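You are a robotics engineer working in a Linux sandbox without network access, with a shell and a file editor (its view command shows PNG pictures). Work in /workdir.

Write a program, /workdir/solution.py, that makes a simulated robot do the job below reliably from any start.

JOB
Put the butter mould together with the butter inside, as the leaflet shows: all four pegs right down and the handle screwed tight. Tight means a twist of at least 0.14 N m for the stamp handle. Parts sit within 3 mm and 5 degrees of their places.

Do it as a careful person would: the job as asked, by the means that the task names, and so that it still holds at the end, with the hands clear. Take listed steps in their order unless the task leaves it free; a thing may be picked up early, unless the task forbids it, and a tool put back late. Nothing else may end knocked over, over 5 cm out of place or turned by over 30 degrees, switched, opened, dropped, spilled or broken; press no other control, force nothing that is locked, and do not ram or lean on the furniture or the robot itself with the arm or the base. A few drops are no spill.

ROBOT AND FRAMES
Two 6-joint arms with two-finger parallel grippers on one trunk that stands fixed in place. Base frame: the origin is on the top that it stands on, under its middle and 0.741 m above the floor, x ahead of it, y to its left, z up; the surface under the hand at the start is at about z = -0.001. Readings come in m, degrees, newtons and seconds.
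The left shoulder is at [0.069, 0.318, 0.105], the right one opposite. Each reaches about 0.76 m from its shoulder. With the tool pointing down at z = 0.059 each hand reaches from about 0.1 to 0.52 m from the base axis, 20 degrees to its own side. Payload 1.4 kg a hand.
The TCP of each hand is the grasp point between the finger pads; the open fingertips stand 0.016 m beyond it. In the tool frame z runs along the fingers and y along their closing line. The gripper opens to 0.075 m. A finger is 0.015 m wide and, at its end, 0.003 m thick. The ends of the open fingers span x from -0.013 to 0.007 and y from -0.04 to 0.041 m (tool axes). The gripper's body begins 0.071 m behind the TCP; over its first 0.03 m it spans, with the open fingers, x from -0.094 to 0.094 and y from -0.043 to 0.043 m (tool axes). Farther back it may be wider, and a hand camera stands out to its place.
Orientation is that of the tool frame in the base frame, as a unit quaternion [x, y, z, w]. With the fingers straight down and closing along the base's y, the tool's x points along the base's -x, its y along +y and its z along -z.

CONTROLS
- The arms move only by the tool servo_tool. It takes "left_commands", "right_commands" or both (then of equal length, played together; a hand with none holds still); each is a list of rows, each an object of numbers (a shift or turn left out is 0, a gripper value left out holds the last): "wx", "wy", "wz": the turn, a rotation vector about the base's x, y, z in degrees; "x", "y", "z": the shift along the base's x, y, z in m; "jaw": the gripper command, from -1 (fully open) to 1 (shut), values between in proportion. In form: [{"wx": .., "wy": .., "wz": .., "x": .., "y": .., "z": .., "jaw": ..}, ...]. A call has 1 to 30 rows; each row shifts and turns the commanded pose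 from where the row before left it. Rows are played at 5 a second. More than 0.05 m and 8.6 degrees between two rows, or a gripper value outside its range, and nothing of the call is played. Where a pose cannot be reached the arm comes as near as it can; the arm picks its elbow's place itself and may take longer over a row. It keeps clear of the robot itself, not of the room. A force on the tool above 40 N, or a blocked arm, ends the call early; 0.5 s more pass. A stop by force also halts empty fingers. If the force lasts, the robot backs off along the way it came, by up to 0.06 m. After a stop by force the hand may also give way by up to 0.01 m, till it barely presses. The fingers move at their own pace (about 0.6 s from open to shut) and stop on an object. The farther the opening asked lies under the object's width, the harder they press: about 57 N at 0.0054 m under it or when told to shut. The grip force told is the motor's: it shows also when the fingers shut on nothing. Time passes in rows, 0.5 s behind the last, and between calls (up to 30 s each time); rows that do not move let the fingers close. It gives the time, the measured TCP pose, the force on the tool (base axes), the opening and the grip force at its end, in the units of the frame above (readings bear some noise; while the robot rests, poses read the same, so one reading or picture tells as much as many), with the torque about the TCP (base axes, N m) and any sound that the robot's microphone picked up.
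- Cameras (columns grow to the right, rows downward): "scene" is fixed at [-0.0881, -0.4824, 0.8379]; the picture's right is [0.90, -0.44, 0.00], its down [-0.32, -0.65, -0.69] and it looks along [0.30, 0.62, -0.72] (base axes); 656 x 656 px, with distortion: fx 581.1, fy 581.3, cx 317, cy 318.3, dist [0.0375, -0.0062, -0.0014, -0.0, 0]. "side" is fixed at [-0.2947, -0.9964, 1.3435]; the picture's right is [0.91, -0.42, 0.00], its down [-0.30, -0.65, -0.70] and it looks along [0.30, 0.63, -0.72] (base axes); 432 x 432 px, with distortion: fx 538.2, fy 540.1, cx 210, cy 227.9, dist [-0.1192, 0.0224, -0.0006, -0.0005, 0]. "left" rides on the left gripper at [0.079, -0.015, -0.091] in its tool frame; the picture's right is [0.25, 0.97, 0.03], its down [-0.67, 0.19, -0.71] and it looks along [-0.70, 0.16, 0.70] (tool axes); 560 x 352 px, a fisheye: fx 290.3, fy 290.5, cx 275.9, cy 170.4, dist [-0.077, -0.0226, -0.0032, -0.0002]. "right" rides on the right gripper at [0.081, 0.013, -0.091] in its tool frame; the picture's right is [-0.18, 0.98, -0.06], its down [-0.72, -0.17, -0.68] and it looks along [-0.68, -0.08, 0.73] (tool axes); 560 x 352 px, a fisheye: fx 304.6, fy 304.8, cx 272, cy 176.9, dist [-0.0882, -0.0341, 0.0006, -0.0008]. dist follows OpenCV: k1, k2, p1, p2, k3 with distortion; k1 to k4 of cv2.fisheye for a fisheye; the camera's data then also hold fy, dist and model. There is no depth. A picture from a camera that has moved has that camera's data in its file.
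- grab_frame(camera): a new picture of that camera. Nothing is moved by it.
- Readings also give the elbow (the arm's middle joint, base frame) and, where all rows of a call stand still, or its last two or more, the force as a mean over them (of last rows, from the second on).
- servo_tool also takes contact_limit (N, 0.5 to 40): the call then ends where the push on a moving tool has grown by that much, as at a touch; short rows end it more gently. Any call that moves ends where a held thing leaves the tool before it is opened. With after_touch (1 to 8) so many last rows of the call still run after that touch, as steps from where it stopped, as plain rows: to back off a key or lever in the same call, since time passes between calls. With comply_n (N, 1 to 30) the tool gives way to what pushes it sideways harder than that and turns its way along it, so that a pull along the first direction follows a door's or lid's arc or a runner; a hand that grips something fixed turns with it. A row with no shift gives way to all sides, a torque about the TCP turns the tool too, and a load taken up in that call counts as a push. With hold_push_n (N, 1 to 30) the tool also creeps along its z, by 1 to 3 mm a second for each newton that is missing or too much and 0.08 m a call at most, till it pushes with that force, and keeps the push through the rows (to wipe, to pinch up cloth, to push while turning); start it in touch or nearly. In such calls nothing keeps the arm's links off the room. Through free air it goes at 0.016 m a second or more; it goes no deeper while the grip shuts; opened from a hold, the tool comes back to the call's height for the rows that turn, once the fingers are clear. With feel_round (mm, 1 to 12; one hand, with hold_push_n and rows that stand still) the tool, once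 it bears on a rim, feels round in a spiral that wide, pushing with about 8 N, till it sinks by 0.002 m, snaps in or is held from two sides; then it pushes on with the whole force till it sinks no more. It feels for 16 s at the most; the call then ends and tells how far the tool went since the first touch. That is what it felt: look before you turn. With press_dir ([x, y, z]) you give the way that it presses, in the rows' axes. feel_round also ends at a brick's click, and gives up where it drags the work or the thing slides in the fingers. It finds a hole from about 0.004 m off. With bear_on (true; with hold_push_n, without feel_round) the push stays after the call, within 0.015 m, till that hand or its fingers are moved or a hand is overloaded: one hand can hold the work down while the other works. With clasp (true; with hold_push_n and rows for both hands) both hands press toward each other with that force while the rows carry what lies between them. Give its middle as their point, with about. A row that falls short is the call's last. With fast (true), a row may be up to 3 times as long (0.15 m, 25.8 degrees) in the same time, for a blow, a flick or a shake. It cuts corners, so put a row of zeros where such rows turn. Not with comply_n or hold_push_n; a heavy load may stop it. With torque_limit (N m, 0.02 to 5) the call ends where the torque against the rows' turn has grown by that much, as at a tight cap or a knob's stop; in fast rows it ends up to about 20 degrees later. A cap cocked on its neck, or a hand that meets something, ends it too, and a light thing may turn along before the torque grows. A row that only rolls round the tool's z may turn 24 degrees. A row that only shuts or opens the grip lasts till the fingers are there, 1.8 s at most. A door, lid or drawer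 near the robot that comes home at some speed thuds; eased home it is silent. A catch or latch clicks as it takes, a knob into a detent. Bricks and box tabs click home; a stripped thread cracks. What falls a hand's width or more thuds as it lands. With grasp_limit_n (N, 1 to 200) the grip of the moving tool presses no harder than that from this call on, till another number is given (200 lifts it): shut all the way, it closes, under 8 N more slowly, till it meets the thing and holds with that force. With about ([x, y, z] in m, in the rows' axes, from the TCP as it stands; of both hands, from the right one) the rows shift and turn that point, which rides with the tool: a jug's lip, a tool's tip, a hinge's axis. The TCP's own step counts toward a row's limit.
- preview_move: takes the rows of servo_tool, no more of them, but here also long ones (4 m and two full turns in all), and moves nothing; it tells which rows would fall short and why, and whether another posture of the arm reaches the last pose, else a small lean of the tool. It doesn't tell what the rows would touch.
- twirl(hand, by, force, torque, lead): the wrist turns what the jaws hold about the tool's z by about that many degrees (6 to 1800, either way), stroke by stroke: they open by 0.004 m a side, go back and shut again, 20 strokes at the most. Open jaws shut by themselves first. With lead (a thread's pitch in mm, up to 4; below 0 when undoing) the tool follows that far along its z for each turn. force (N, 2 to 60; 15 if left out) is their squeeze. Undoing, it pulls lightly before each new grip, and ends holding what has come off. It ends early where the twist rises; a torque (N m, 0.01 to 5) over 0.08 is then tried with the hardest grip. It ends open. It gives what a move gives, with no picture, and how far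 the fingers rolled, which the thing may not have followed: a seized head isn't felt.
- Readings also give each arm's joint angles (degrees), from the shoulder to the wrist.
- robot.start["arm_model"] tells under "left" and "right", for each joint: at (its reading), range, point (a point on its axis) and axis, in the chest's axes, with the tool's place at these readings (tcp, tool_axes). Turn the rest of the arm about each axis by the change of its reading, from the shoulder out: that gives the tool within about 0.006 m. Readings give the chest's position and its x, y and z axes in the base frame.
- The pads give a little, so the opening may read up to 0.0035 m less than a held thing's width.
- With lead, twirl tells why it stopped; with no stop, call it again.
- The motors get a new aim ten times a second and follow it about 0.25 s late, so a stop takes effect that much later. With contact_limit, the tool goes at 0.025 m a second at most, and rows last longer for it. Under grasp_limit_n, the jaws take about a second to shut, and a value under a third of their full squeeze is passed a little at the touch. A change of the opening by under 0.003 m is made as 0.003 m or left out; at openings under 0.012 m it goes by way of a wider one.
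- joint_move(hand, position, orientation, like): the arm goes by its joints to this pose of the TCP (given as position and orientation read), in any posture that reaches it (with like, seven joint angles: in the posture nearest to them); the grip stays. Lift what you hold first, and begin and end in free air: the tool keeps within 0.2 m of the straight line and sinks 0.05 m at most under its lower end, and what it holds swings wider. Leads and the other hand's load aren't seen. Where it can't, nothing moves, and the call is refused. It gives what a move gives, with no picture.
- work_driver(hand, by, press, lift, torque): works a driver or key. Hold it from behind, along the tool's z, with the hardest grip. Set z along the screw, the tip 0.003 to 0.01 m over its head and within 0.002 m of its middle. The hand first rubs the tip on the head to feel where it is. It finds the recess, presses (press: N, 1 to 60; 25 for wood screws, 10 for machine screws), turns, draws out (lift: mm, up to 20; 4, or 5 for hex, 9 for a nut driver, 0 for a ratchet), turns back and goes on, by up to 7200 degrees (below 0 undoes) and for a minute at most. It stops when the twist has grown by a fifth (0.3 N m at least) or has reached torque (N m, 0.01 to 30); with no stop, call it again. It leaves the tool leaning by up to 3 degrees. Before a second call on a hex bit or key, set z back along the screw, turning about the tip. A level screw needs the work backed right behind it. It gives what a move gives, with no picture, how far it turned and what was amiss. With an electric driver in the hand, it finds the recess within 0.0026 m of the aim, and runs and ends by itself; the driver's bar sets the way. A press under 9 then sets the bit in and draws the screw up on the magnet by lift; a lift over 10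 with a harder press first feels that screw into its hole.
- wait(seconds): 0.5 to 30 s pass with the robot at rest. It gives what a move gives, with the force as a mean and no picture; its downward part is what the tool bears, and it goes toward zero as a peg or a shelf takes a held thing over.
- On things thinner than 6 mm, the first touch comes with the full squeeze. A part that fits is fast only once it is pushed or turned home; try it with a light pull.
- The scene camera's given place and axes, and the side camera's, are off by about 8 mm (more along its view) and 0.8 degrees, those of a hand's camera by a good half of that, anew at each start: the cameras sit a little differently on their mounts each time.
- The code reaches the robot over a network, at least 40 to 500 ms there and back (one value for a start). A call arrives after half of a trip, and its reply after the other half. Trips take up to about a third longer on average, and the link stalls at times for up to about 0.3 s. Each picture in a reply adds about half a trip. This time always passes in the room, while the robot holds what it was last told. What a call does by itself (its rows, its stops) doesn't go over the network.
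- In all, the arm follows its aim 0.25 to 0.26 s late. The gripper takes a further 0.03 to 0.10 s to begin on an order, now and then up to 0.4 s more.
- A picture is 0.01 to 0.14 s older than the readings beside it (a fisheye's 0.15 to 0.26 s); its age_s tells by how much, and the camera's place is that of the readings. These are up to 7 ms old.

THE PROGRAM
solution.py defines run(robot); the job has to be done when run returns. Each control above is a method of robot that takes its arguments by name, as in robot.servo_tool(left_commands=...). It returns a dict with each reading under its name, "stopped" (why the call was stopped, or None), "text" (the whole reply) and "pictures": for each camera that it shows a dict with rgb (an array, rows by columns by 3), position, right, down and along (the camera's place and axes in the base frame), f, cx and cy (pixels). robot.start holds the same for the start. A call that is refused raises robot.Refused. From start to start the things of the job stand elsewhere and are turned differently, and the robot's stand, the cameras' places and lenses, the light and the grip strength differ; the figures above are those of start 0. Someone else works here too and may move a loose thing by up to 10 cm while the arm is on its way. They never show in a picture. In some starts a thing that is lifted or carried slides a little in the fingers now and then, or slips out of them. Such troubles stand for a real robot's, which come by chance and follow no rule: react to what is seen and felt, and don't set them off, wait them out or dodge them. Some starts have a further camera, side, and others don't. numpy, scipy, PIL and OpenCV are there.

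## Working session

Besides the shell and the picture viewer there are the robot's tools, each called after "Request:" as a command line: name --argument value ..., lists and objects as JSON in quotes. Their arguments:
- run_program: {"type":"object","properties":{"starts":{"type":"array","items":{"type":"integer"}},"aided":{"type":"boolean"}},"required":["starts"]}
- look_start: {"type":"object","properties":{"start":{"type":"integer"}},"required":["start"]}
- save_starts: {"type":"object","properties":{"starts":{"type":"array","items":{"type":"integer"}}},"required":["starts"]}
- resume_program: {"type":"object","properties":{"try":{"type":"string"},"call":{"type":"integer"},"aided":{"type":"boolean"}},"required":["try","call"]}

Start 0 reads:
clock: 0.0
left_position: [0.1875, 0.6283, 0.1162]
left_orientation: [-0.006, 1.0, 0.004, -0.003]
left_force: [-0.2, 0.6, -0.3]
left_torque: [0.0, 0.01, 0.03]
left_width: 0.075
left_grasp_force: 0.1
left_joint angles: [-62.2, 21.7, 0.0, 80.8, 77.2, 90.6, -61.6]
left_elbow: [0.1152, 0.4038, 0.3499]
right_position: [0.3977, -0.2937, 0.1245]
right_orientation: [0.003, 1.0, 0.007, -0.006]
right_force: [0.1, 0.9, -1.0]
right_torque: [0.02, 0.01, 0.0]
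right_width: 0.075
right_grasp_force: 0.1
right_joint angles: [0.6, 25.4, 0.0, 73.7, 81.6, 89.2, 0.9]
right_elbow: [0.1929, -0.299, 0.3439]
chest position: [0.0001, -0.0, 0.1048]
chest axes: [[1.0, 0.0, 0.0], [0.0, 1.0, 0.0], [0.0, 0.0, 1.0]]
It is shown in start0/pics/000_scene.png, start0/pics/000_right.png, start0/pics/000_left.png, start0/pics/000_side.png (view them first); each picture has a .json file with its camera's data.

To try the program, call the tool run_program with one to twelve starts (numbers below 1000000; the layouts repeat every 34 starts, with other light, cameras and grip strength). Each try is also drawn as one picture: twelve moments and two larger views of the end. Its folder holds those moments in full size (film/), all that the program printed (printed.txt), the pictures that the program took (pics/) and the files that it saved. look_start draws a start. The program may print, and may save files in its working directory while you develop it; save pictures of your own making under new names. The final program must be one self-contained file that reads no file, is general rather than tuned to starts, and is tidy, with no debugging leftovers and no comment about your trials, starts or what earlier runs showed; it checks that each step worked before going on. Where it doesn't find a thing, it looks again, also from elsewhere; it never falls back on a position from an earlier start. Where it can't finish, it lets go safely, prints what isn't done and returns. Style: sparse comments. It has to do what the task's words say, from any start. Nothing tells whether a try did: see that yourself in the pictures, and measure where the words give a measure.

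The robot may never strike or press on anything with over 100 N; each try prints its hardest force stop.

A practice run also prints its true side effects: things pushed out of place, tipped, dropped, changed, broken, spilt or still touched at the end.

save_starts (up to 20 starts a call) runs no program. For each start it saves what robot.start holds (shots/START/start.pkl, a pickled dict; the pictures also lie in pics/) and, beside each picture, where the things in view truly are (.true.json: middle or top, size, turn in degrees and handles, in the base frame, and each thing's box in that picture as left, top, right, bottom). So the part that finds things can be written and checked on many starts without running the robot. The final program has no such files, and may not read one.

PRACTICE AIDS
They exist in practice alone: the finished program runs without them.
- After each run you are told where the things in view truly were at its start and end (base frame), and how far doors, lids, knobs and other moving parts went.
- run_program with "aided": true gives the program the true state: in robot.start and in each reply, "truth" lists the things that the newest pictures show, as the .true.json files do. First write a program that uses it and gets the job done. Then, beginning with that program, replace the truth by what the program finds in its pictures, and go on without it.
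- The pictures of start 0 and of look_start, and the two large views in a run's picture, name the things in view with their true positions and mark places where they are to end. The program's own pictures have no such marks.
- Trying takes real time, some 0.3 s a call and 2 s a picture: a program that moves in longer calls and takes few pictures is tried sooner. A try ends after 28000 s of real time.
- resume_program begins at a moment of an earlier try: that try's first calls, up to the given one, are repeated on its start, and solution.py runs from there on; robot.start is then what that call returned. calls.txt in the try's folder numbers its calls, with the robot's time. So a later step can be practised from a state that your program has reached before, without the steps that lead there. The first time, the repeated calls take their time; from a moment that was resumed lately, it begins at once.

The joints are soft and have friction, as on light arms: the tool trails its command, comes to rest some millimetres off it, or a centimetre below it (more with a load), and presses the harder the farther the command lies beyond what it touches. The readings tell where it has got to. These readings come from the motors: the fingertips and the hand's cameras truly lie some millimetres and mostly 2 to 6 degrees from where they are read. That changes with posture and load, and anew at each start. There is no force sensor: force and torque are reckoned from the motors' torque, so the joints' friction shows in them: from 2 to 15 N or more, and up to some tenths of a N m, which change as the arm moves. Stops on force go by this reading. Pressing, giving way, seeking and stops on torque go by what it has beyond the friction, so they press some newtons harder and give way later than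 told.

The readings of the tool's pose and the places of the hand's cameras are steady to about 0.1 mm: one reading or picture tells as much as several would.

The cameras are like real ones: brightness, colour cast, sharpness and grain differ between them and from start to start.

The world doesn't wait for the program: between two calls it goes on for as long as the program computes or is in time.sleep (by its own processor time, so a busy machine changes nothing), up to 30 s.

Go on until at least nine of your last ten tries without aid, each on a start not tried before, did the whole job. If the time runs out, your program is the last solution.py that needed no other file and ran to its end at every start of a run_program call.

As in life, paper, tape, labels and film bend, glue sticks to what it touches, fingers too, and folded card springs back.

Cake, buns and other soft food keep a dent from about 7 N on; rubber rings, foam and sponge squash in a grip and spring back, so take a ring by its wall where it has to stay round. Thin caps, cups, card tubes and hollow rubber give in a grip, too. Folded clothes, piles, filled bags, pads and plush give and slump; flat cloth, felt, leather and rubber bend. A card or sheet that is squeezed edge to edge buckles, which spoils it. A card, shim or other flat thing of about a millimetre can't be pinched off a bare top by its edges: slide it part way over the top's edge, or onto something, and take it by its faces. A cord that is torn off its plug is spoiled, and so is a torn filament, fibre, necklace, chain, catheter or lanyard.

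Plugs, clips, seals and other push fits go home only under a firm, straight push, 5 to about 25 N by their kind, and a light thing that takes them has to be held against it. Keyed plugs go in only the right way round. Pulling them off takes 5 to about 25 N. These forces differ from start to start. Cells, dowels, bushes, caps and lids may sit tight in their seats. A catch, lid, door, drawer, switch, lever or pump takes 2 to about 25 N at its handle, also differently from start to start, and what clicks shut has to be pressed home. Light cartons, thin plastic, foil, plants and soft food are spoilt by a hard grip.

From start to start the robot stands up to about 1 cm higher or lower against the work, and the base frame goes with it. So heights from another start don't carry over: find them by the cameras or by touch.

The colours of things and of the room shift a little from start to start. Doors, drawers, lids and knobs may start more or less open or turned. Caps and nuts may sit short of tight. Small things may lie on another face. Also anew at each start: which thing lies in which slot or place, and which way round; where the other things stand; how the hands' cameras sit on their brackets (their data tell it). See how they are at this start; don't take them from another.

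```bash
cd /workdir && ls -laR . | head -50 && for f in start0/pics/*.json; do echo $f; cat $f; echo; done; nproc; python3 -c "import cv2, numpy, scipy; print(cv2.__version__, numpy.__version__, scipy.__version__)"
```

```text
.:
total 16
drwxr-xr-x  4 agent agent 4096 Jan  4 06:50 .
drwxr-xr-x 22 root  root  4096 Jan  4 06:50 ..
drwxr-xr-x  2 agent agent 4096 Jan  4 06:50 pics
drwxr-xr-x  3 agent agent 4096 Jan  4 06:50 start0

./pics:
total 8
drwxr-xr-x 2 agent agent 4096 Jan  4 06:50 .
drwxr-xr-x 4 agent agent 4096 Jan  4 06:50 ..

./start0:
total 12
drwxr-xr-x 3 agent agent 4096 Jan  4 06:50 .
drwxr-xr-x 4 agent agent 4096 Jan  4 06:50 ..
drwxr-xr-x 2 agent agent 4096 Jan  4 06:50 pics

./start0/pics:
total 1460
drwxr-xr-x 2 agent agent   4096 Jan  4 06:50 .
drwxr-xr-x 3 agent agent   4096 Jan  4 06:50 ..
-rw-r--r-- 1 agent agent    275 Jan  1  1970 000_left.json
-rw-r--r-- 1 agent agent 298959 Jan  1  1970 000_left.png
-rw-r--r-- 1 agent agent    277 Jan  1  1970 000_right.json
-rw-r--r-- 1 agent agent 232114 Jan  1  1970 000_right.png
-rw-r--r-- 1 agent agent    274 Jan  1  1970 000_scene.json
-rw-r--r-- 1 agent agent 625352 Jan  1  1970 000_scene.png
-rw-r--r-- 1 agent agent    278 Jan  1  1970 000_side.json
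-rw-r--r-- 1 agent agent 308887 Jan  1  1970 000_side.png
start0/pics/000_left.json
{"position": [0.1095, 0.6114, 0.2068], "right": [-0.2588, 0.9657, -0.021], "down": [0.6714, 0.1955, 0.7148], "along": [0.6944, 0.1709, -0.699], "f": 290.3, "cx": 275.9, "cy": 170.4, "fy": 290.5, "dist": [-0.077, -0.0226, -0.0032, -0.0002], "model": "fisheye", "age_s": 0.178}
start0/pics/000_right.json
{"position": [0.3182, -0.2824, 0.2165], "right": [0.1862, 0.9799, 0.0718], "down": [0.7204, -0.1859, 0.6681], "along": [0.668, -0.0727, -0.7406], "f": 304.6, "cx": 272.0, "cy": 176.9, "fy": 304.8, "dist": [-0.0882, -0.0341, 0.0006, -0.0008], "model": "fisheye", "age_s": 0.213}
start0/pics/000_scene.json
{"position": [-0.0881, -0.4824, 0.8379], "right": [0.8993, -0.4373, 0.0], "down": [-0.317, -0.652, -0.6888], "along": [0.3012, 0.6194, -0.725], "f": 581.1, "cx": 317.0, "cy": 318.3, "fy": 581.3, "dist": [0.0375, -0.0062, -0.0014, -0.0, 0], "model": "radial", "age_s": 0.086}
start0/pics/000_side.json
{"position": [-0.2947, -0.9964, 1.3435], "right": [0.9065, -0.4223, 0.0], "down": [-0.302, -0.6482, -0.699], "along": [0.2952, 0.6336, -0.7151], "f": 538.2, "cx": 210.0, "cy": 227.9, "fy": 540.1, "dist": [-0.1192, 0.0224, -0.0006, -0.0005, 0], "model": "radial", "age_s": 0.038}
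2
4.12.0 2.3.5 1.16.1
```

View /workdir/start0/pics/000_scene.png

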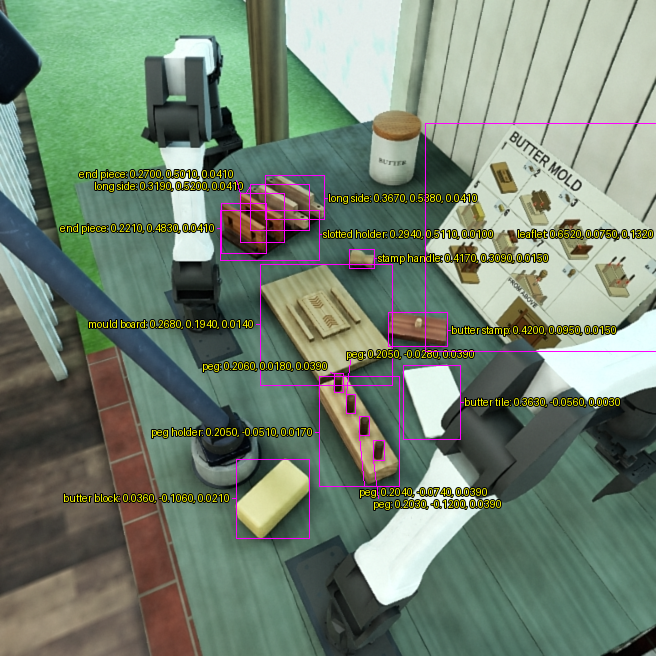

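View /workdir/start0/pics/000_right.png

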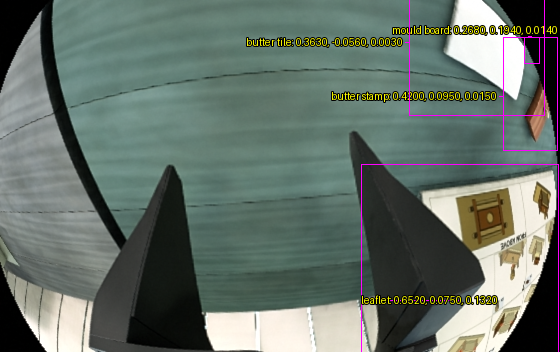

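View /workdir/start0/pics/000_left.png

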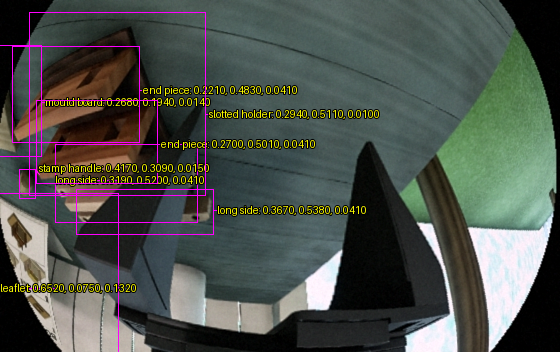

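View /workdir/start0/pics/000_side.png

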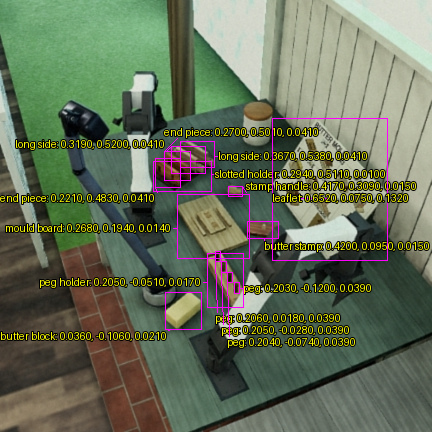

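Request:
save_starts --starts '[0,1,2,3,4,5,6,7,8,9,10,11,12,13,14,15,16,17,18,19]'

```text
shots/0: start.pkl, pics/000_scene.true.json, pics/000_right.true.json, pics/000_left.true.json, pics/000_side.true.json
shots/1: start.pkl, pics/000_scene.true.json, pics/000_right.true.json, pics/000_left.true.json, pics/000_side.true.json
shots/2: start.pkl, pics/000_scene.true.json, pics/000_right.true.json, pics/000_left.true.json, pics/000_side.true.json
shots/3: start.pkl, pics/000_scene.true.json, pics/000_right.true.json, pics/000_left.true.json, pics/000_side.true.json
shots/4: start.pkl, pics/000_scene.true.json, pics/000_right.true.json, pics/000_left.true.json, pics/000_side.true.json
shots/5: start.pkl, pics/000_scene.true.json, pics/000_right.true.json, pics/000_left.true.json, pics/000_side.true.json
shots/6: start.pkl, 
shots/7: start.pkl, pics/000_scene.true.json, pics/000_right.true.json, pics/000_left.true.json, pics/000_side.true.json
shots/8: start.pkl, pics/000_scene.true.json, pics/000_right.true.json, pics/000_left.true.json, pics/000_side.true.json
shots/9: start.pkl, pics/000_scene.true.json, pics/000_right.true.json, pics/000_left.true.json, pics/000_side.true.json
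shots/10: start.pkl, pics/000_scene.true.json, pics/000_right.true.json, pics/000_left.true.json, pics/000_side.true.json
shots/11: start.pkl, pics/000_scene.true.json, pics/000_right.true.json, pics/000_left.true.json, pics/000_side.true.json
shots/12: start.pkl, pics/000_scene.true.json, pics/000_right.true.json, pics/000_left.true.json, pics/000_side.true.json
shots/13: start.pkl, pics/000_scene.true.json, pics/000_right.true.json, pics/000_left.true.json, pics/000_side.true.json
shots/14: start.pkl, pics/000_scene.true.json, pics/000_right.true.json, pics/000_left.true.json, pics/000_side.true.json
shots/15: start.pkl, pics/000_scene.true.json, pics/000_right.true.json, pics/000_left.true.json, pics/000_side.true.json
shots/16: start.pkl, pics/000_scene.true.json, pics/000_right.true.json, pics/000_left.true.json, pics/000_side.true.json
shots/17: start.pkl, pics/000_scene.true.json, pics/000_right.true.json, pics/000_left.true.json, pics/000_side.true.json
shots/18: start.pkl, pics/000_scene.true.json, pics/000_right.true.json, pics/000_left.true.json, pics/000_side.true.json
shots/19: start.pkl, pics/000_scene.true.json, pics/000_right.true.json, pics/000_left.true.json, pics/000_side.true.json
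```

```bash
cd /workdir && ls; ls shots/0 shots/0/pics; cat shots/0/pics/*scene*.true.json
```

```text
pics
shots
start0
shots/0:
pics
start.pkl

shots/0/pics:
000_left.json
000_left.png
000_left.true.json
000_right.json
000_right.png
000_right.true.json
000_scene.json
000_scene.png
000_scene.true.json
000_side.json
000_side.png
000_side.true.json
{"time_s": 0.0, "things": [{"name": "mould board", "centre": [0.268, 0.194, 0.014], "size": [0.26, 0.15, 0.03], "yaw": -89.0, "tilt": 0, "foot_top_z": [-0.001, 0.029], "box": [260, 264, 392, 385]}, {"name": "long side", "centre": [0.319, 0.52, 0.041], "size": [0.178, 0.014, 0.064], "yaw": 111.0, "tilt": 0, "foot_top_z": [0.009, 0.073], "box": [250, 184, 309, 230]}, {"name": "long side", "centre": [0.367, 0.538, 0.041], "size": [0.178, 0.014, 0.064], "yaw": 111.0, "tilt": 0, "foot_top_z": [0.009, 0.073], "box": [265, 175, 324, 219]}, {"name": "end piece", "centre": [0.221, 0.483, 0.041], "size": [0.124, 0.012, 0.064], "yaw": 111.0, "tilt": 0, "foot_top_z": [0.009, 0.073], "box": [221, 203, 266, 253]}, {"name": "end piece", "centre": [0.27, 0.501, 0.041], "size": [0.124, 0.012, 0.064], "yaw": 111.0, "tilt": 0, "foot_top_z": [0.009, 0.073], "box": [240, 193, 284, 242]}, {"name": "peg", "centre": [0.206, 0.018, 0.039], "size": [0.014, 0.014, 0.068], "yaw": -68.0, "tilt": 0, "foot_top_z": [0.005, 0.073], "box": [334, 373, 343, 392]}, {"name": "peg", "centre": [0.205, -0.028, 0.039], "size": [0.014, 0.014, 0.068], "yaw": 38.0, "tilt": 0, "foot_top_z": [0.005, 0.073], "box": [346, 394, 355, 413]}, {"name": "peg", "centre": [0.204, -0.074, 0.039], "size": [0.014, 0.014, 0.068], "yaw": -95.0, "tilt": 0, "foot_top_z": [0.005, 0.073], "box": [359, 416, 369, 435]}, {"name": "peg", "centre": [0.203, -0.12, 0.039], "size": [0.014, 0.014, 0.068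], "yaw": 65.0, "tilt": 0, "foot_top_z": [0.005, 0.073], "box": [373, 440, 384, 460]}, {"name": "butter block", "centre": [0.036, -0.106, 0.021], "size": [0.104, 0.052, 0.044], "yaw": -159.0, "tilt": 0, "foot_top_z": [-0.001, 0.043], "box": [236, 459, 309, 538]}, {"name": "butter stamp", "centre": [0.42, 0.095, 0.015], "size": [0.107, 0.056, 0.032], "yaw": -37.0, "tilt": 0, "foot_top_z": [-0.001, 0.031], "box": [388, 312, 447, 346]}, {"name": "stamp handle", "centre": [0.417, 0.309, 0.015], "size": [0.034, 0.034, 0.051], "yaw": -112.0, "tilt": 85, "foot_top_z": [-0.008, 0.038], "box": [349, 249, 374, 268]}, {"name": "slotted holder", "centre": [0.294, 0.511, 0.01], "size": [0.12, 0.2, 0.022], "yaw": -69.0, "tilt": 0, "foot_top_z": [-0.001, 0.021], "box": [220, 210, 319, 260]}, {"name": "butter tile", "centre": [0.363, -0.056, 0.003], "size": [0.14, 0.084, 0.008], "yaw": -106.0, "tilt": 0, "foot_top_z": [-0.001, 0.007], "box": [403, 365, 460, 439]}, {"name": "peg holder", "centre": [0.205, -0.051, 0.017], "size": [0.18, 0.05, 0.036], "yaw": -91.0, "tilt": 0, "foot_top_z": [-0.001, 0.035], "box": [319, 376, 399, 486]}, {"name": "leaflet", "centre": [0.652, 0.075, 0.132], "size": [0.42, 0.193, 0.265], "yaw": -93.0, "tilt": 0, "foot_top_z": [-0.001, 0.265], "box": [425, 123, 661, 351]}]}
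```

```bash
cd /workdir && ls shots/6 shots/6/pics; python3 -c "
import pickle
d=pickle.load(open('shots/0/start.pkl','rb'))
for k,v in d.items():
    if k!='pictures': print(k, v)
for k,v in d['pictures'].items(): print(k,{a:(b if a!='rgb' else b.shape) for a,b in v.items()})
d=pickle.load(open('shots/6/start.pkl','rb'))
print(d.keys())
for k,v in d['pictures'].items(): print(k,{a:(b if a!='rgb' else b.shape) for a,b in v.items()})
"
python3 -c "
from PIL import Image
im=Image.open('/workdir/shots/0/pics/000_scene.png'); im.resize((1312,1312),Image.LANCZOS).save('/workdir/pics/a.png')
"
```

```text
shots/6:
pics
start.pkl

shots/6/pics:
000_left.json
000_left.png
000_right.json
000_right.png
000_scene.json
000_scene.png
000_side.json
000_side.png
stopped None
text clock: 0.0
left_position: [0.1875, 0.6283, 0.1162]
left_orientation: [-0.006, 1.0, 0.004, -0.003]
left_force: [-0.2, 0.6, -0.3]
left_torque: [0.0, 0.01, 0.03]
left_width: 0.075
left_grasp_force: 0.1
left_joint angles: [-62.2, 21.7, 0.0, 80.8, 77.2, 90.6, -61.6]
left_elbow: [0.1152, 0.4038, 0.3499]
right_position: [0.3977, -0.2937, 0.1245]
right_orientation: [0.003, 1.0, 0.007, -0.006]
right_force: [0.1, 0.9, -1.0]
right_torque: [0.02, 0.01, 0.0]
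right_width: 0.075
right_grasp_force: 0.1
right_joint angles: [0.6, 25.4, 0.0, 73.7, 81.6, 89.2, 0.9]
right_elbow: [0.1929, -0.299, 0.3439]
chest position: [0.0001, -0.0, 0.1048]
chest axes: [[1.0, 0.0, 0.0], [0.0, 1.0, 0.0], [0.0, 0.0, 1.0]]
clock 0.0
left_position [0.1875, 0.6283, 0.1162]
left_orientation [-0.006, 1.0, 0.004, -0.003]
left_force [-0.2, 0.6, -0.3]
left_torque [0.0, 0.01, 0.03]
left_width 0.075
left_grasp_force 0.1
left_joint angles [-62.2, 21.7, 0.0, 80.8, 77.2, 90.6, -61.6]
left_elbow [0.1152, 0.4038, 0.3499]
right_position [0.3977, -0.2937, 0.1245]
right_orientation [0.003, 1.0, 0.007, -0.006]
right_force [0.1, 0.9, -1.0]
right_torque [0.02, 0.01, 0.0]
right_width 0.075
right_grasp_force 0.1
right_joint angles [0.6, 25.4, 0.0, 73.7, 81.6, 89.2, 0.9]
right_elbow [0.1929, -0.299, 0.3439]
chest position [0.0001, -0.0, 0.1048]
chest axes [[1.0, 0.0, 0.0], [0.0, 1.0, 0.0], [0.0, 0.0, 1.0]]
arm_model {'left': {'at': [-62.21, 21.67, 0.0, 80.79, 77.24, 90.56, -61.55], 'range': [[-148.0, 173.0], [-88.0, 118.0], [0.0, 0.0], [2.0, 175.0], [-88.0, 88.0], [2.0, 178.0], [-118.0, 118.0]], 'point': [[0.06, 0.3, -0.0409], [0.0693, 0.3177, 0.0], [0.0693, 0.3177, 0.0], [0.1148, 0.4039, 0.2454], [0.2324, 0.627, 0.2511], [0.251, 0.6623, 0.1773], [0.2323, 0.6277, 0.1418]], 'axis': [[0.0, 0.0, -1.0], [-0.8847, 0.4662, 0.0], [0.0, 0.0, 0.0], [-0.8847, 0.4662, 0.0], [-0.8847, 0.4662, 0.0], [0.4662, 0.8846, 0.0053], [0.0061, -0.0093, 0.9999]], 'slides': [False, False, False, False, False, False, False], 'tcp': [0.1875, 0.6284, 0.0111], 'tool_axes': [[-0.9999, -0.0115, 0.006], [-0.0114, 0.9999, 0.0093], [-0.0061, 0.0093, -0.9999]]}, 'right': {'at': [0.58, 25.37, 0.0, 73.72, 81.57, 89.23, 0.92], 'range': [[-148.0, 173.0], [-88.0, 118.0], [0.0, 0.0], [2.0, 175.0], [-88.0, 88.0], [2.0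, 178.0], [-118.0, 118.0]], 'point': [[0.06, -0.3, -0.0409], [0.08, -0.2998, 0.0], [0.08, -0.2998, 0.0], [0.1931, -0.2986, 0.2386], [0.4445, -0.2961, 0.2591], [0.4831, -0.2957, 0.1847], [0.4432, -0.2957, 0.1498]], 'axis': [[0.0, 0.0, 1.0], [-0.01, 1.0, 0.0], [0.0, 0.0, 0.0], [-0.01, 1.0, 0.0], [-0.01, 1.0, 0.0], [-0.9999, -0.01, 0.0115], [-0.0116, 0.0133, -0.9998]], 'slides': [False, False, False, False, False, False, False], 'tcp': [0.3977, -0.2937, 0.0194], 'tool_axes': [[-0.9999, 0.006, 0.0117], [0.0062, 0.9999, 0.0132], [-0.0116, 0.0133, -0.9998]]}}
scene {'position': array([-0.0881, -0.4824,  0.8379]), 'right': array([ 0.8993, -0.4373,  0.    ]), 'down': array([-0.317 , -0.652 , -0.6888]), 'along': array([ 0.3012,  0.6194, -0.725 ]), 'f': 581.1, 'cx': 317.0, 'cy': 318.3, 'fy': 581.3, 'dist': array([ 0.0375, -0.0062, -0.0014, -0.    ,  0.    ]), 'model': 'radial', 'age_s': 0.086, 'rgb': (656, 656, 3)}
right {'position': array([ 0.3182, -0.2824,  0.2165]), 'right': array([0.1862, 0.9799, 0.0718]), 'down': array([ 0.7204, -0.1859,  0.6681]), 'along': array([ 0.668 , -0.0727, -0.7406]), 'f': 304.6, 'cx': 272.0, 'cy': 176.9, 'fy': 304.8, 'dist': array([-0.0882, -0.0341,  0.0006, -0.0008]), 'model': 'fisheye', 'age_s': 0.213, 'rgb': (352, 560, 3)}
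left {'position': array([0.1095, 0.6114, 0.2068]), 'right': array([-0.2588,  0.9657, -0.021 ]), 'down': array([0.6714, 0.1955, 0.7148]), 'along': array([ 0.6944,  0.1709, -0.699 ]), 'f': 290.3, 'cx': 275.9, 'cy': 170.4, 'fy': 290.5, 'dist': array([-0.077 , -0.0226, -0.0032, -0.0002]), 'model': 'fisheye', 'age_s': 0.178, 'rgb': (352, 560, 3)}
side {'position': array([-0.2947, -0.9964,  1.3435]), 'right': array([ 0.9065, -0.4223,  0.    ]), 'down': array([-0.302 , -0.6482, -0.699 ]), 'along': array([ 0.2952,  0.6336, -0.7151]), 'f': 538.2, 'cx': 210.0, 'cy': 227.9, 'fy': 540.1, 'dist': array([-0.1192,  0.0224, -0.0006, -0.0005,  0.    ]), 'model': 'radial', 'age_s': 0.038, 'rgb': (432, 432, 3)}
dict_keys(['stopped', 'text', 'clock', 'left_position', 'left_orientation', 'left_force', 'left_torque', 'left_width', 'left_grasp_force', 'left_joint angles', 'left_elbow', 'right_position', 'right_orientation', 'right_force', 'right_torque', 'right_width', 'right_grasp_force', 'right_joint angles', 'right_elbow', 'chest position', 'chest axes', 'pictures', 'arm_model'])
scene {'position': array([-0.0549, -0.5326,  0.7411]), 'right': array([ 0.8915, -0.453 ,  0.    ]), 'down': array([-0.3105, -0.6112, -0.728 ]), 'along': array([ 0.3298,  0.649 , -0.6856]), 'f': 660.5, 'cx': 347.6, 'cy': 344.9, 'fy': 658.7, 'dist': array([ 0.052 , -0.0175,  0.0013,  0.0001,  0.    ]), 'model': 'radial', 'age_s': 0.039, 'rgb': (656, 656, 3)}
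right {'position': array([ 0.3199, -0.2762,  0.2203]), 'right': array([0.1791, 0.9838, 0.0025]), 'down': array([ 0.7466, -0.1376,  0.6509]), 'along': array([ 0.6408, -0.1147, -0.7592]), 'f': 301.3, 'cx': 265.8, 'cy': 181.5, 'fy': 301.5, 'dist': array([-0.099 , -0.0247, -0.0025, -0.0009]), 'model': 'fisheye', 'age_s': 0.194, 'rgb': (352, 560, 3)}
left {'position': array([0.1425, 0.4892, 0.2184]), 'right': array([-0.2471,  0.969 ,  0.0067]), 'down': array([0.7644, 0.1906, 0.6159]), 'along': array([ 0.5956,  0.1573, -0.7877]), 'f': 280.2, 'cx': 286.4, 'cy': 165.4, 'fy': 280.4, 'dist': array([-0.0549, -0.0197, -0.0041,  0.0001]), 'model': 'fisheye', 'age_s': 0.189, 'rgb': (352, 560, 3)}
side {'position': array([-0.7306, -0.7216,  1.2018]), 'right': array([ 0.6442, -0.7648,  0.    ]), 'down': array([-0.4829, -0.4067, -0.7755]), 'along': array([ 0.5931,  0.4996, -0.6313]), 'f': 532.9, 'cx': 226.4, 'cy': 211.2, 'fy': 531.5, 'dist': array([-0.1207,  0.0251, -0.0004,  0.0004,  0.    ]), 'model': 'radial', 'age_s': 0.04, 'rgb': (432, 432, 3)}
```

View /workdir/pics/a.png

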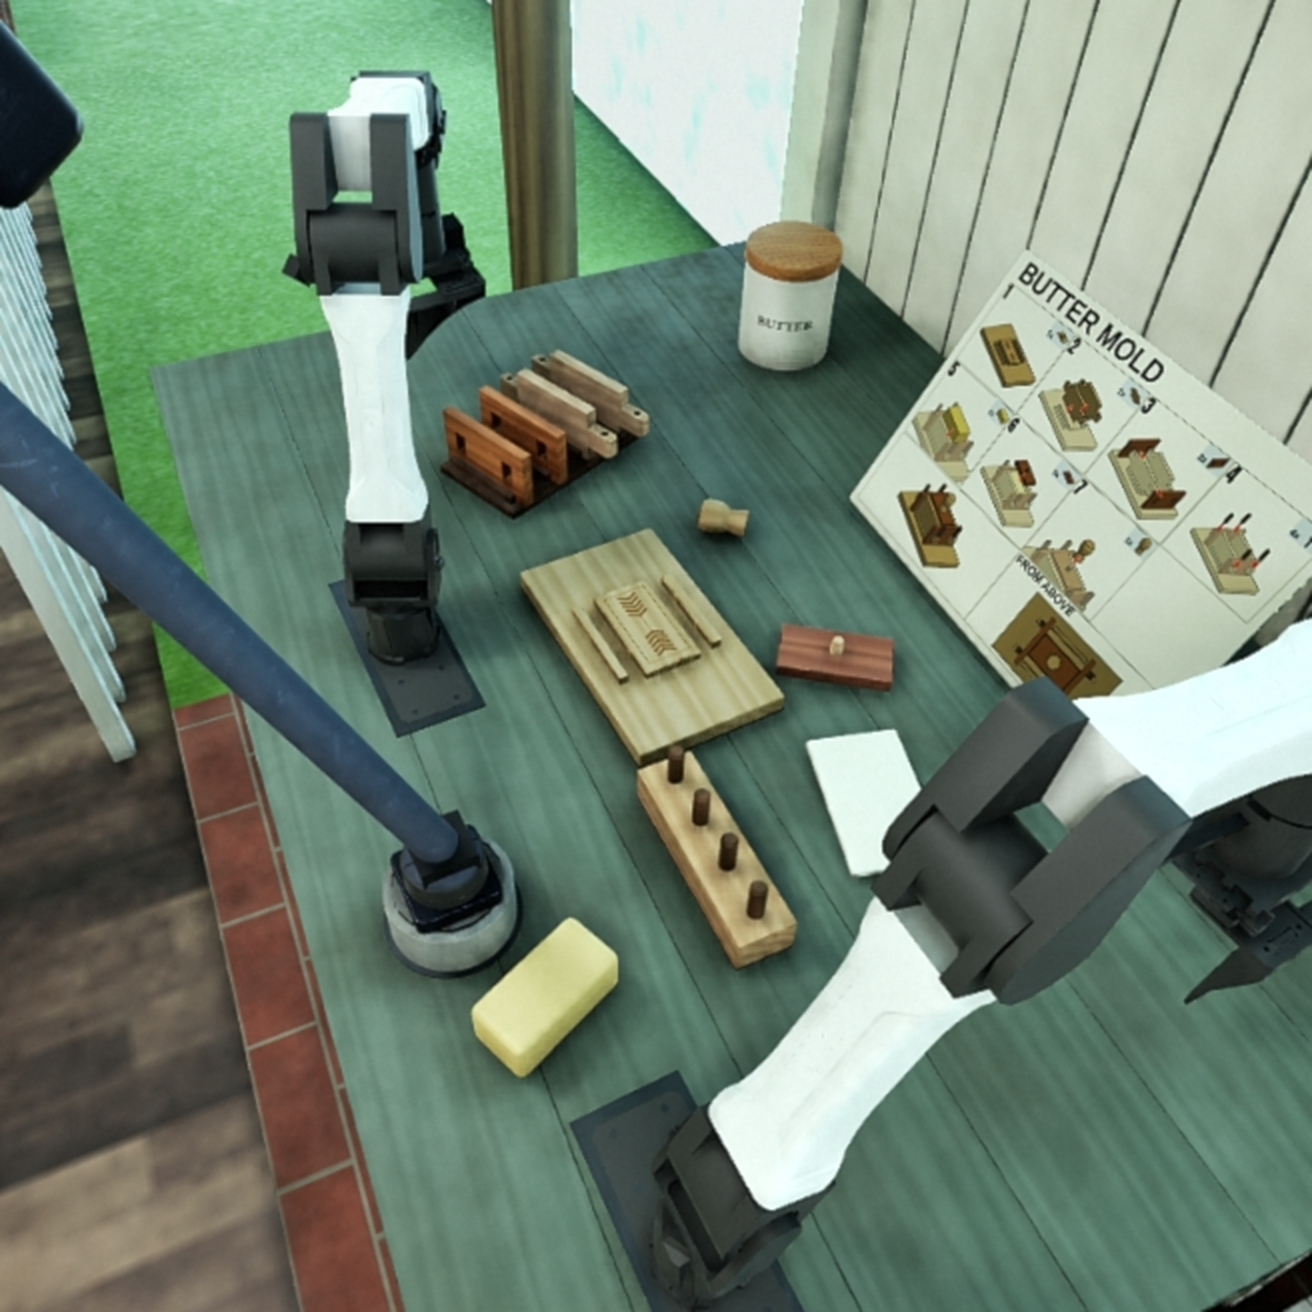

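Request:
save_starts --starts '[20,21,22,23,24,25,26,27,28,29,30,31,32,33]'

```text
shots/20: start.pkl, pics/000_scene.true.json, pics/000_right.true.json, pics/000_left.true.json, pics/000_side.true.json
shots/21: start.pkl, pics/000_scene.true.json, pics/000_right.true.json, pics/000_left.true.json, pics/000_side.true.json
shots/22: start.pkl, pics/000_scene.true.json, pics/000_right.true.json, pics/000_left.true.json, pics/000_side.true.json
shots/23: start.pkl, pics/000_scene.true.json, pics/000_right.true.json, pics/000_left.true.json, pics/000_side.true.json
shots/24: start.pkl, pics/000_scene.true.json, pics/000_right.true.json, pics/000_left.true.json, pics/000_side.true.json
shots/25: start.pkl, pics/000_scene.true.json, pics/000_right.true.json, pics/000_left.true.json, pics/000_side.true.json
shots/26: start.pkl, pics/000_scene.true.json, pics/000_right.true.json, pics/000_left.true.json, pics/000_side.true.json
shots/27: start.pkl, pics/000_scene.true.json, pics/000_right.true.json, pics/000_left.true.json, pics/000_side.true.json
shots/28: start.pkl, pics/000_scene.true.json, pics/000_right.true.json, pics/000_left.true.json, pics/000_side.true.json
shots/29: start.pkl, pics/000_scene.true.json, pics/000_right.true.json, pics/000_left.true.json, pics/000_side.true.json
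shots/30: start.pkl, pics/000_scene.true.json, pics/000_right.true.json, pics/000_left.true.json, pics/000_side.true.json
shots/31: start.pkl, pics/000_scene.true.json, pics/000_right.true.json, pics/000_left.true.json, pics/000_side.true.json
shots/32: start.pkl, pics/000_scene.true.json, pics/000_right.true.json, pics/000_left.true.json, pics/000_side.true.json
shots/33: start.pkl, pics/000_scene.true.json, pics/000_right.true.json, pics/000_left.true.json, pics/000_side.true.json
```

```bash
cd /workdir && python3 -c "
from PIL import Image
W=Image.new('RGB',(656*3,656*2))
for i in range(6):
    im=Image.open(f'/workdir/shots/{i+1}/pics/000_scene.png'); W.paste(im,((i%3)*656,(i//3)*656))
W.save('/workdir/pics/b.png')
"
```

```text
(no output)
```

View /workdir/pics/b.png

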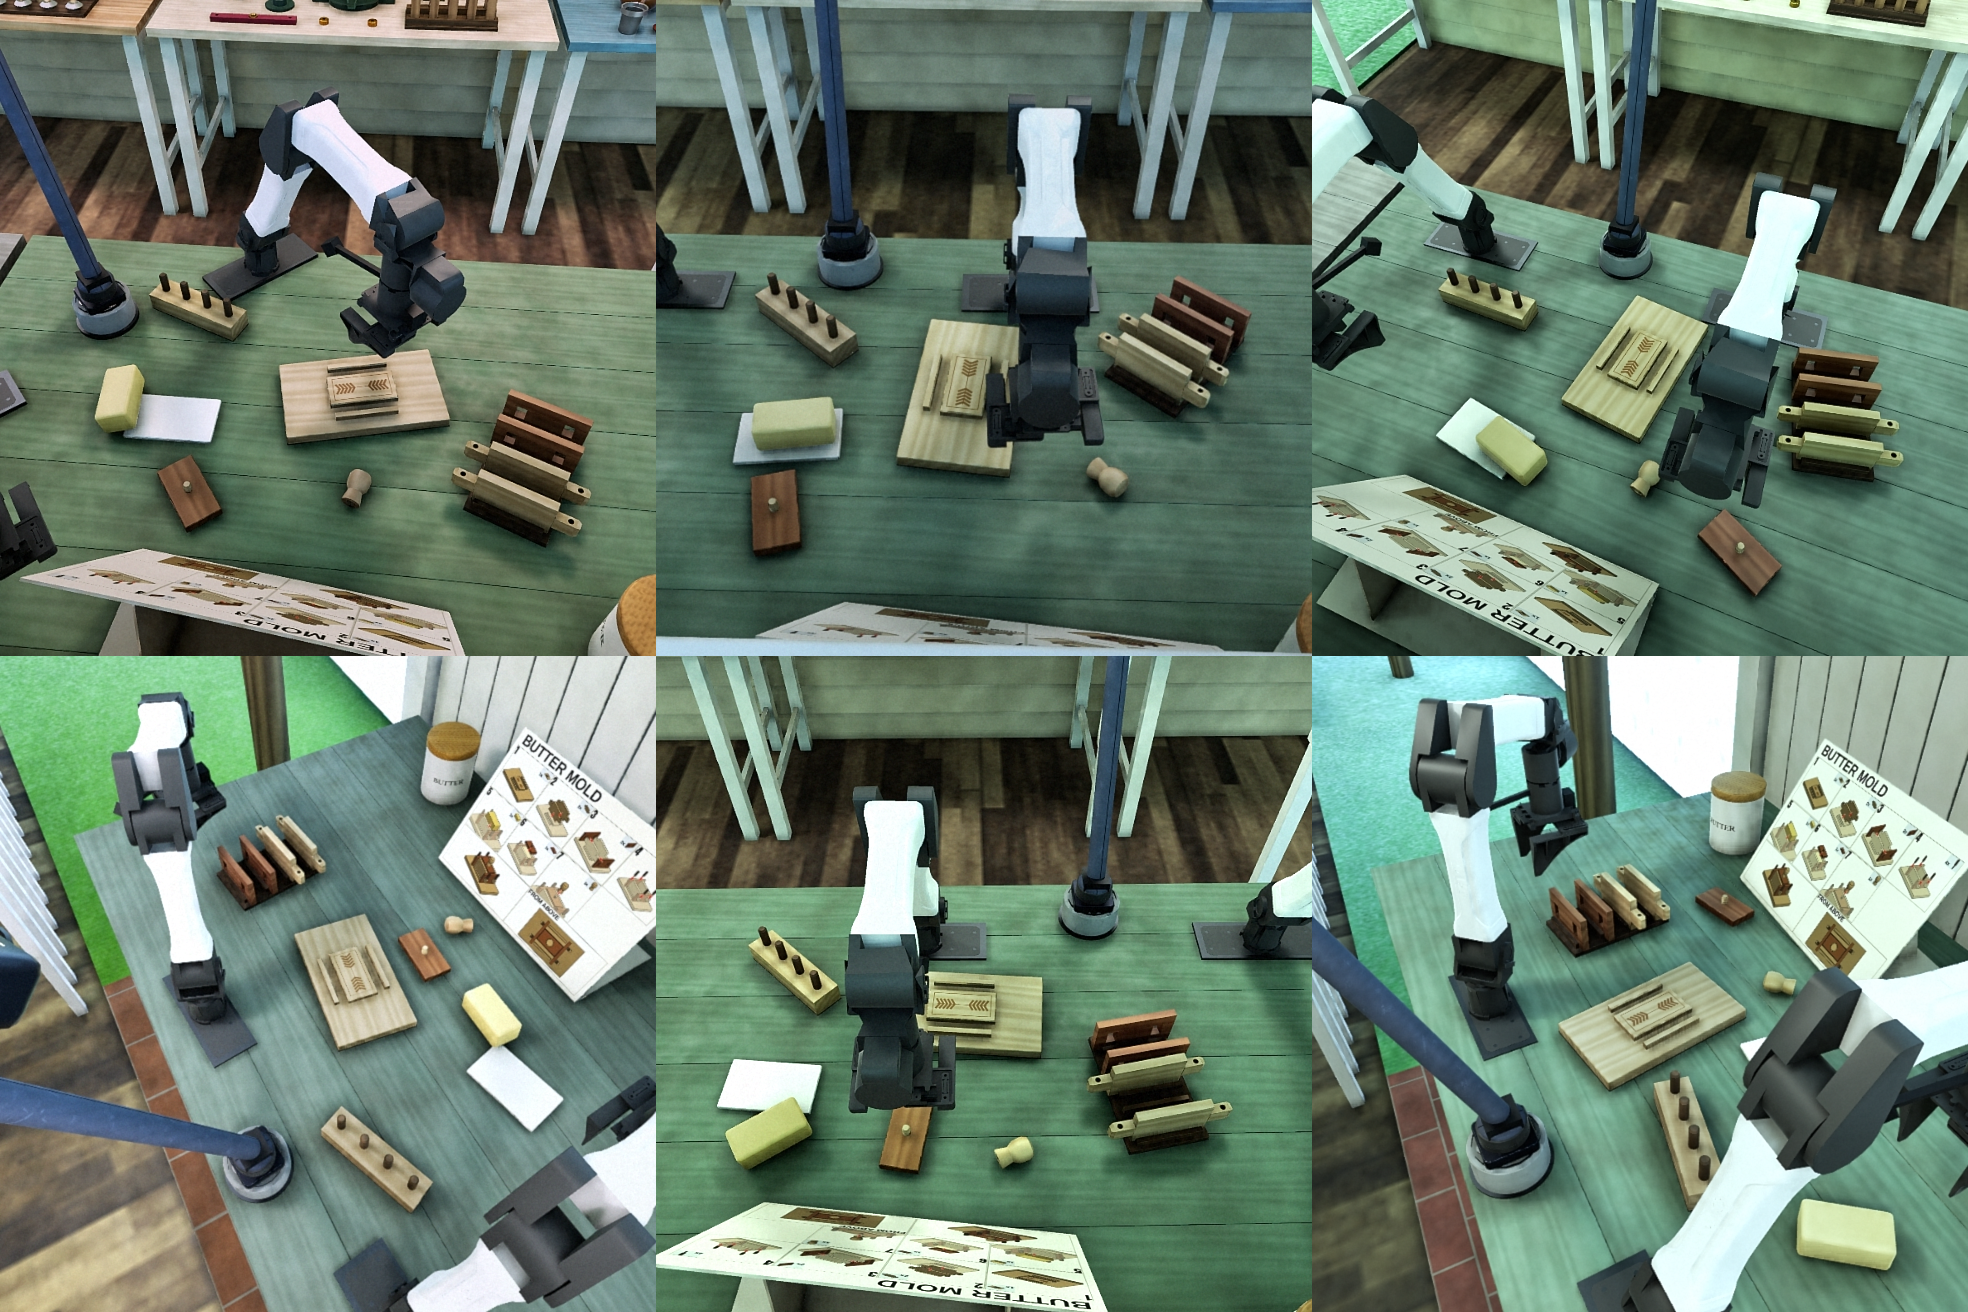

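```bash
cd /workdir && cat > lay.py <<'E'
import json,glob,pickle,numpy as np
def truth(s):
    T={}
    for f in glob.glob(f'shots/{s}/pics/*.true.json'):
        for t in json.load(open(f))['things']:
            T[(t['name'],tuple(t['centre']))]=t
    return sorted(T.values(),key=lambda t:t['name'])
if __name__=='__main__':
  sizes={}
  for s in range(34):
    T=truth(s)
    if not T: continue
    o=f'{s}: '
    for t in T:
        sizes.setdefault(t['name'],set()).add(tuple(t['size']))
        if t['name'] in('peg','long side','end piece','leaflet','butter tile'): continue
        c=t['centre']; o+=f"{''.join(w[:2] for w in t['name'].split())}({c[0]:.2f},{c[1]:.2f},{t['yaw']:.0f}{',t%d'%t['tilt'] if t['tilt'] else ''}) "
        if t['name']=='mould board': o+=f"z{t['foot_top_z'][0]} "
    print(o)
  print(sizes)
E
python3 lay.py; python3 -c "import matplotlib; print(matplotlib.__version__)"; pip list 2>/dev/null
```

```text
0: bubl(0.04,-0.11,-159) bust(0.42,0.10,-37) mobo(0.27,0.19,-89) z-0.001 peho(0.20,-0.05,-91) slho(0.29,0.51,-69) stha(0.42,0.31,-112,t85) 
1: bubl(0.21,-0.07,-35,t10) bust(0.41,-0.06,174) mobo(0.43,0.25,-120) z-0.008 peho(0.10,0.14,-156) slho(0.69,0.35,-156) stha(0.56,0.13,-132,t85) 
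2: bubl(0.35,-0.03,-83) bust(0.47,-0.03,-166) mobo(0.27,0.20,173) z-0.005 peho(0.15,-0.05,-131) slho(0.20,0.51,-130) stha(0.42,0.39,151,t85) 
3: bubl(0.46,-0.01,-109) bust(0.48,0.35,62) mobo(0.23,0.11,-9) z-0.004 peho(0.20,-0.20,-94) slho(0.23,0.44,-79) stha(0.43,0.20,-86,t85) 
4: bubl(0.47,-0.00,-97,t5) bust(0.46,0.17,82) mobo(0.32,0.20,-104) z-0.004 peho(0.16,-0.09,-74) slho(0.32,0.53,-88) stha(0.56,0.19,-103,t85) 
5: bubl(0.44,-0.50,-59,t5) bust(0.44,-0.31,171) mobo(0.22,-0.23,86) z-0.005 peho(0.14,-0.52,-134) slho(0.36,0.05,-79) stha(0.47,-0.15,-140,t85) 
7: bubl(0.42,-0.08,63,t6) bust(0.47,0.28,-174) mobo(0.25,0.21,76) z-0.009 peho(0.27,-0.14,-96) slho(0.30,0.50,-59) stha(0.45,0.35,-78,t85) 
8: bubl(0.45,-0.23,127,t5) bust(0.52,0.08,-110) mobo(0.31,0.15,-87) z-0.002 peho(0.17,-0.12,-82) slho(0.26,0.43,-67) stha(0.51,0.33,56,t85) 
9: bubl(0.44,0.10,116) bust(0.46,-0.17,-164,t7) li(0.70,0.45,-28) mobo(0.24,0.04,94) z-0.003 peho(0.17,-0.22,-83) slho(0.27,0.33,-114) stha(0.50,0.19,-102,t85) 
10: bubl(0.53,-0.16,38) bust(0.45,0.02,91) mobo(0.24,-0.10,-45) z-0.01 peho(0.39,-0.37,-27) slho(0.18,0.17,-47) stha(0.41,0.10,-22,t85) 
11: bubl(0.37,-0.20,-152) bust(0.53,0.38,78) mobo(0.32,0.12,178) z-0.003 peho(0.18,-0.11,-121) slho(0.38,0.46,-103) stha(0.36,0.32,87,t85) 
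12: bubl(0.23,-0.10,-158) bust(0.49,0.07,-103) mobo(0.34,0.22,-37) z-0.002 slho(0.49,0.47,-129) stha(0.56,0.28,-130,t85) 
13: bubl(0.32,-0.09,121) bust(0.41,0.10,-1) mobo(0.28,0.33,128) z-0.008 peho(0.21,0.06,-136) slho(0.58,0.49,-165) stha(0.49,0.20,-95,t85) 
14: bubl(0.53,-0.51,14,t5) bust(0.51,-0.35,-95) li(0.66,0.27,-92) mobo(0.33,-0.21,-83) z-0.008 slho(0.20,0.08,-50) stha(0.40,0.04,-155,t85) stja(0.66,0.27,-92) 
15: bubl(0.42,-0.07,-112) bust(0.28,-0.09,153) mobo(0.40,0.21,-105) z-0.001 peho(0.12,0.13,-128) slho(0.61,0.43,-153) stha(0.52,0.10,143,t85) 
16: bubl(0.14,0.02,-66) bust(0.45,0.06,110) mobo(0.29,0.14,-89) z-0.005 peho(0.20,-0.18,-80) slho(0.26,0.39,-82) stha(0.47,0.18,-69,t85) 
17: bubl(0.11,0.14,14) bust(0.33,-0.09,44) mobo(0.32,0.20,-168) z-0.001 peho(0.20,-0.07,-136) slho(0.65,0.20,-156) stha(0.48,0.08,36,t85) 
18: bubl(0.41,-0.00,164) bust(0.43,0.28,-177) mobo(0.28,0.20,-86) z-0.001 peho(0.15,-0.05,-59) slho(0.21,0.50,-69) stha(0.44,0.38,20,t85) 
19: bubl(0.05,0.11,148) bust(0.49,0.54,-171) mobo(0.28,0.26,86) z-0.002 peho(0.28,-0.03,-86) slho(0.28,0.59,-84) stha(0.54,0.29,-61,t85) 
20: bubl(0.39,-0.23,-167) bust(0.49,0.01,26) mobo(0.19,0.18,-95) z-0.002 peho(0.18,-0.16,-113) slho(0.40,0.42,-87) stha(0.40,0.15,144,t85) 
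21: bubl(0.14,0.12,75) bust(0.51,0.12,-123) mobo(0.34,0.20,-93) z-0.004 peho(0.17,-0.12,-108) slho(0.28,0.47,-100) stha(0.51,0.35,-29,t85) 
22: bubl(0.30,-0.35,-164) bust(0.40,0.01,-65) mobo(0.18,0.09,87) z-0.002 peho(0.22,-0.19,-129) slho(0.32,0.34,-81) stha(0.45,0.23,-141,t85) 
23: bubl(0.13,0.07,108) bust(0.45,0.02,-102) mobo(0.30,0.18,-86) z-0.009 peho(0.23,-0.07,-103) slho(0.24,0.47,-97) stha(0.53,0.21,-45,t85) 
24: bubl(0.17,-0.12,-111) bust(0.47,0.04,123) mobo(0.24,0.12,-24) z-0.002 peho(0.29,-0.26,-89) slho(0.44,0.32,-86) stha(0.48,0.17,-15,t85) 
25: bubl(0.64,0.21,153) bust(0.39,-0.06,45) mobo(0.36,0.22,-149) z-0.003 peho(0.15,0.02,-138) slho(0.51,0.46,-140) stha(0.47,0.06,-114,t85) 
26: bubl(0.40,-0.20,23) bust(0.49,-0.04,-47) mobo(0.28,0.04,99) z-0.002 peho(0.15,-0.21,-91) slho(0.30,0.34,-51) stha(0.43,0.14,-91,t85) 
27: bubl(0.51,-0.44,100) bust(0.47,-0.20,90) mobo(0.28,-0.11,-121) z-0.009 peho(0.20,-0.39,-67) slho(0.33,0.19,-118) stha(0.48,-0.04,-2,t85) stja(0.73,0.37,-124) 
28: bubl(0.43,-0.11,67) bust(0.45,0.12,86) mobo(0.29,0.21,-96) z-0.009 peho(0.21,-0.06,-76) slho(0.27,0.45,-74) stha(0.43,0.39,-20,t85) 
29: bubl(0.36,-0.01,-76) bust(0.37,0.14,143) mobo(0.28,0.44,113) z-0.006 stha(0.47,0.18,-23,t85) 
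30: bubl(0.54,-0.62,-118) bust(0.54,-0.14,-68) li(0.32,0.39,-7) mobo(0.36,-0.20,-45) z-0.01 peho(0.49,-0.43,-23) slho(0.23,0.06,-91) stha(0.48,-0.00,83,t85) stja(0.32,0.39,-7) 
31: bubl(0.47,-0.27,-59) bust(0.48,-0.45,-133) li(0.69,0.28,-87) mobo(0.23,-0.17,-69) z-0.009 peho(0.19,-0.44,-108) slho(0.32,0.14,-64) stha(0.46,-0.10,52,t85) 
32: bubl(0.34,-0.11,-147) bust(0.51,-0.02,-176) mobo(0.23,0.20,-98) z-0.008 peho(0.22,-0.07,-78) slho(0.25,0.51,-101) stha(0.42,0.25,161,t85) 
33: bubl(0.21,0.33,88) bust(0.45,0.08,145) mobo(0.44,0.29,-71) z-0.009 peho(0.23,0.23,-175) slho(0.72,0.28,-158) stha(0.61,0.04,19,t85) 
{'butter block': {(0.104, 0.052, 0.044)}, 'butter stamp': {(0.107, 0.056, 0.032)}, 'butter tile': {(0.14, 0.084, 0.008)}, 'end piece': {(0.124, 0.012, 0.064)}, 'leaflet': {(0.42, 0.193, 0.265)}, 'long side': {(0.178, 0.014, 0.064)}, 'mould board': {(0.26, 0.15, 0.03)}, 'peg': {(0.014, 0.014, 0.068)}, 'peg holder': {(0.18, 0.05, 0.036)}, 'slotted holder': {(0.12, 0.2, 0.022)}, 'stamp handle': {(0.034, 0.034, 0.051)}, 'lid': {(0.115, 0.115, 0.027)}, 'stoneware jar': {(0.111, 0.111, 0.122)}}Traceback (most recent call last):
  File "<string>", line 1, in <module>
    import matplotlib; print(matplotlib.__version__)
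    ^^^^^^^^^^^^^^^^^
ModuleNotFoundError: No module named 'matplotlib'
```

Request:
look_start --start 4

```text
clock: 0.0
left_position: [0.1882, 0.6299, 0.1133]
left_orientation: [-0.008, 1.0, 0.003, -0.003]
left_force: [0.3, 1.0, -1.2]
left_torque: [0.01, 0.0, 0.0]
left_width: 0.075
left_grasp_force: 0.1
left_joint angles: [-62.3, 22.1, 0.0, 80.7, 76.9, 90.4, -61.4]
left_elbow: [0.116, 0.406, 0.3501]
right_position: [0.3975, -0.2945, 0.1254]
right_orientation: [0.001, 1.0, 0.005, -0.004]
right_force: [0.1, 0.8, -0.1]
right_torque: [0.0, -0.02, -0.03]
right_width: 0.075
right_grasp_force: 0.0
right_joint angles: [0.5, 25.1, 0.0, 73.8, 81.6, 89.4, 0.7]
right_elbow: [0.1919, -0.2988, 0.3441]
chest position: [0.0, 0.0, 0.1052]
chest axes: [[1.0, 0.0, 0.0], [0.0, 1.0, 0.0], [0.0, 0.0, 1.0]]
pictures: runs/003_start4/pics/000_scene.png, runs/003_start4/pics/000_right.png, runs/003_start4/pics/000_left.png, runs/003_start4/pics/000_side.png
```

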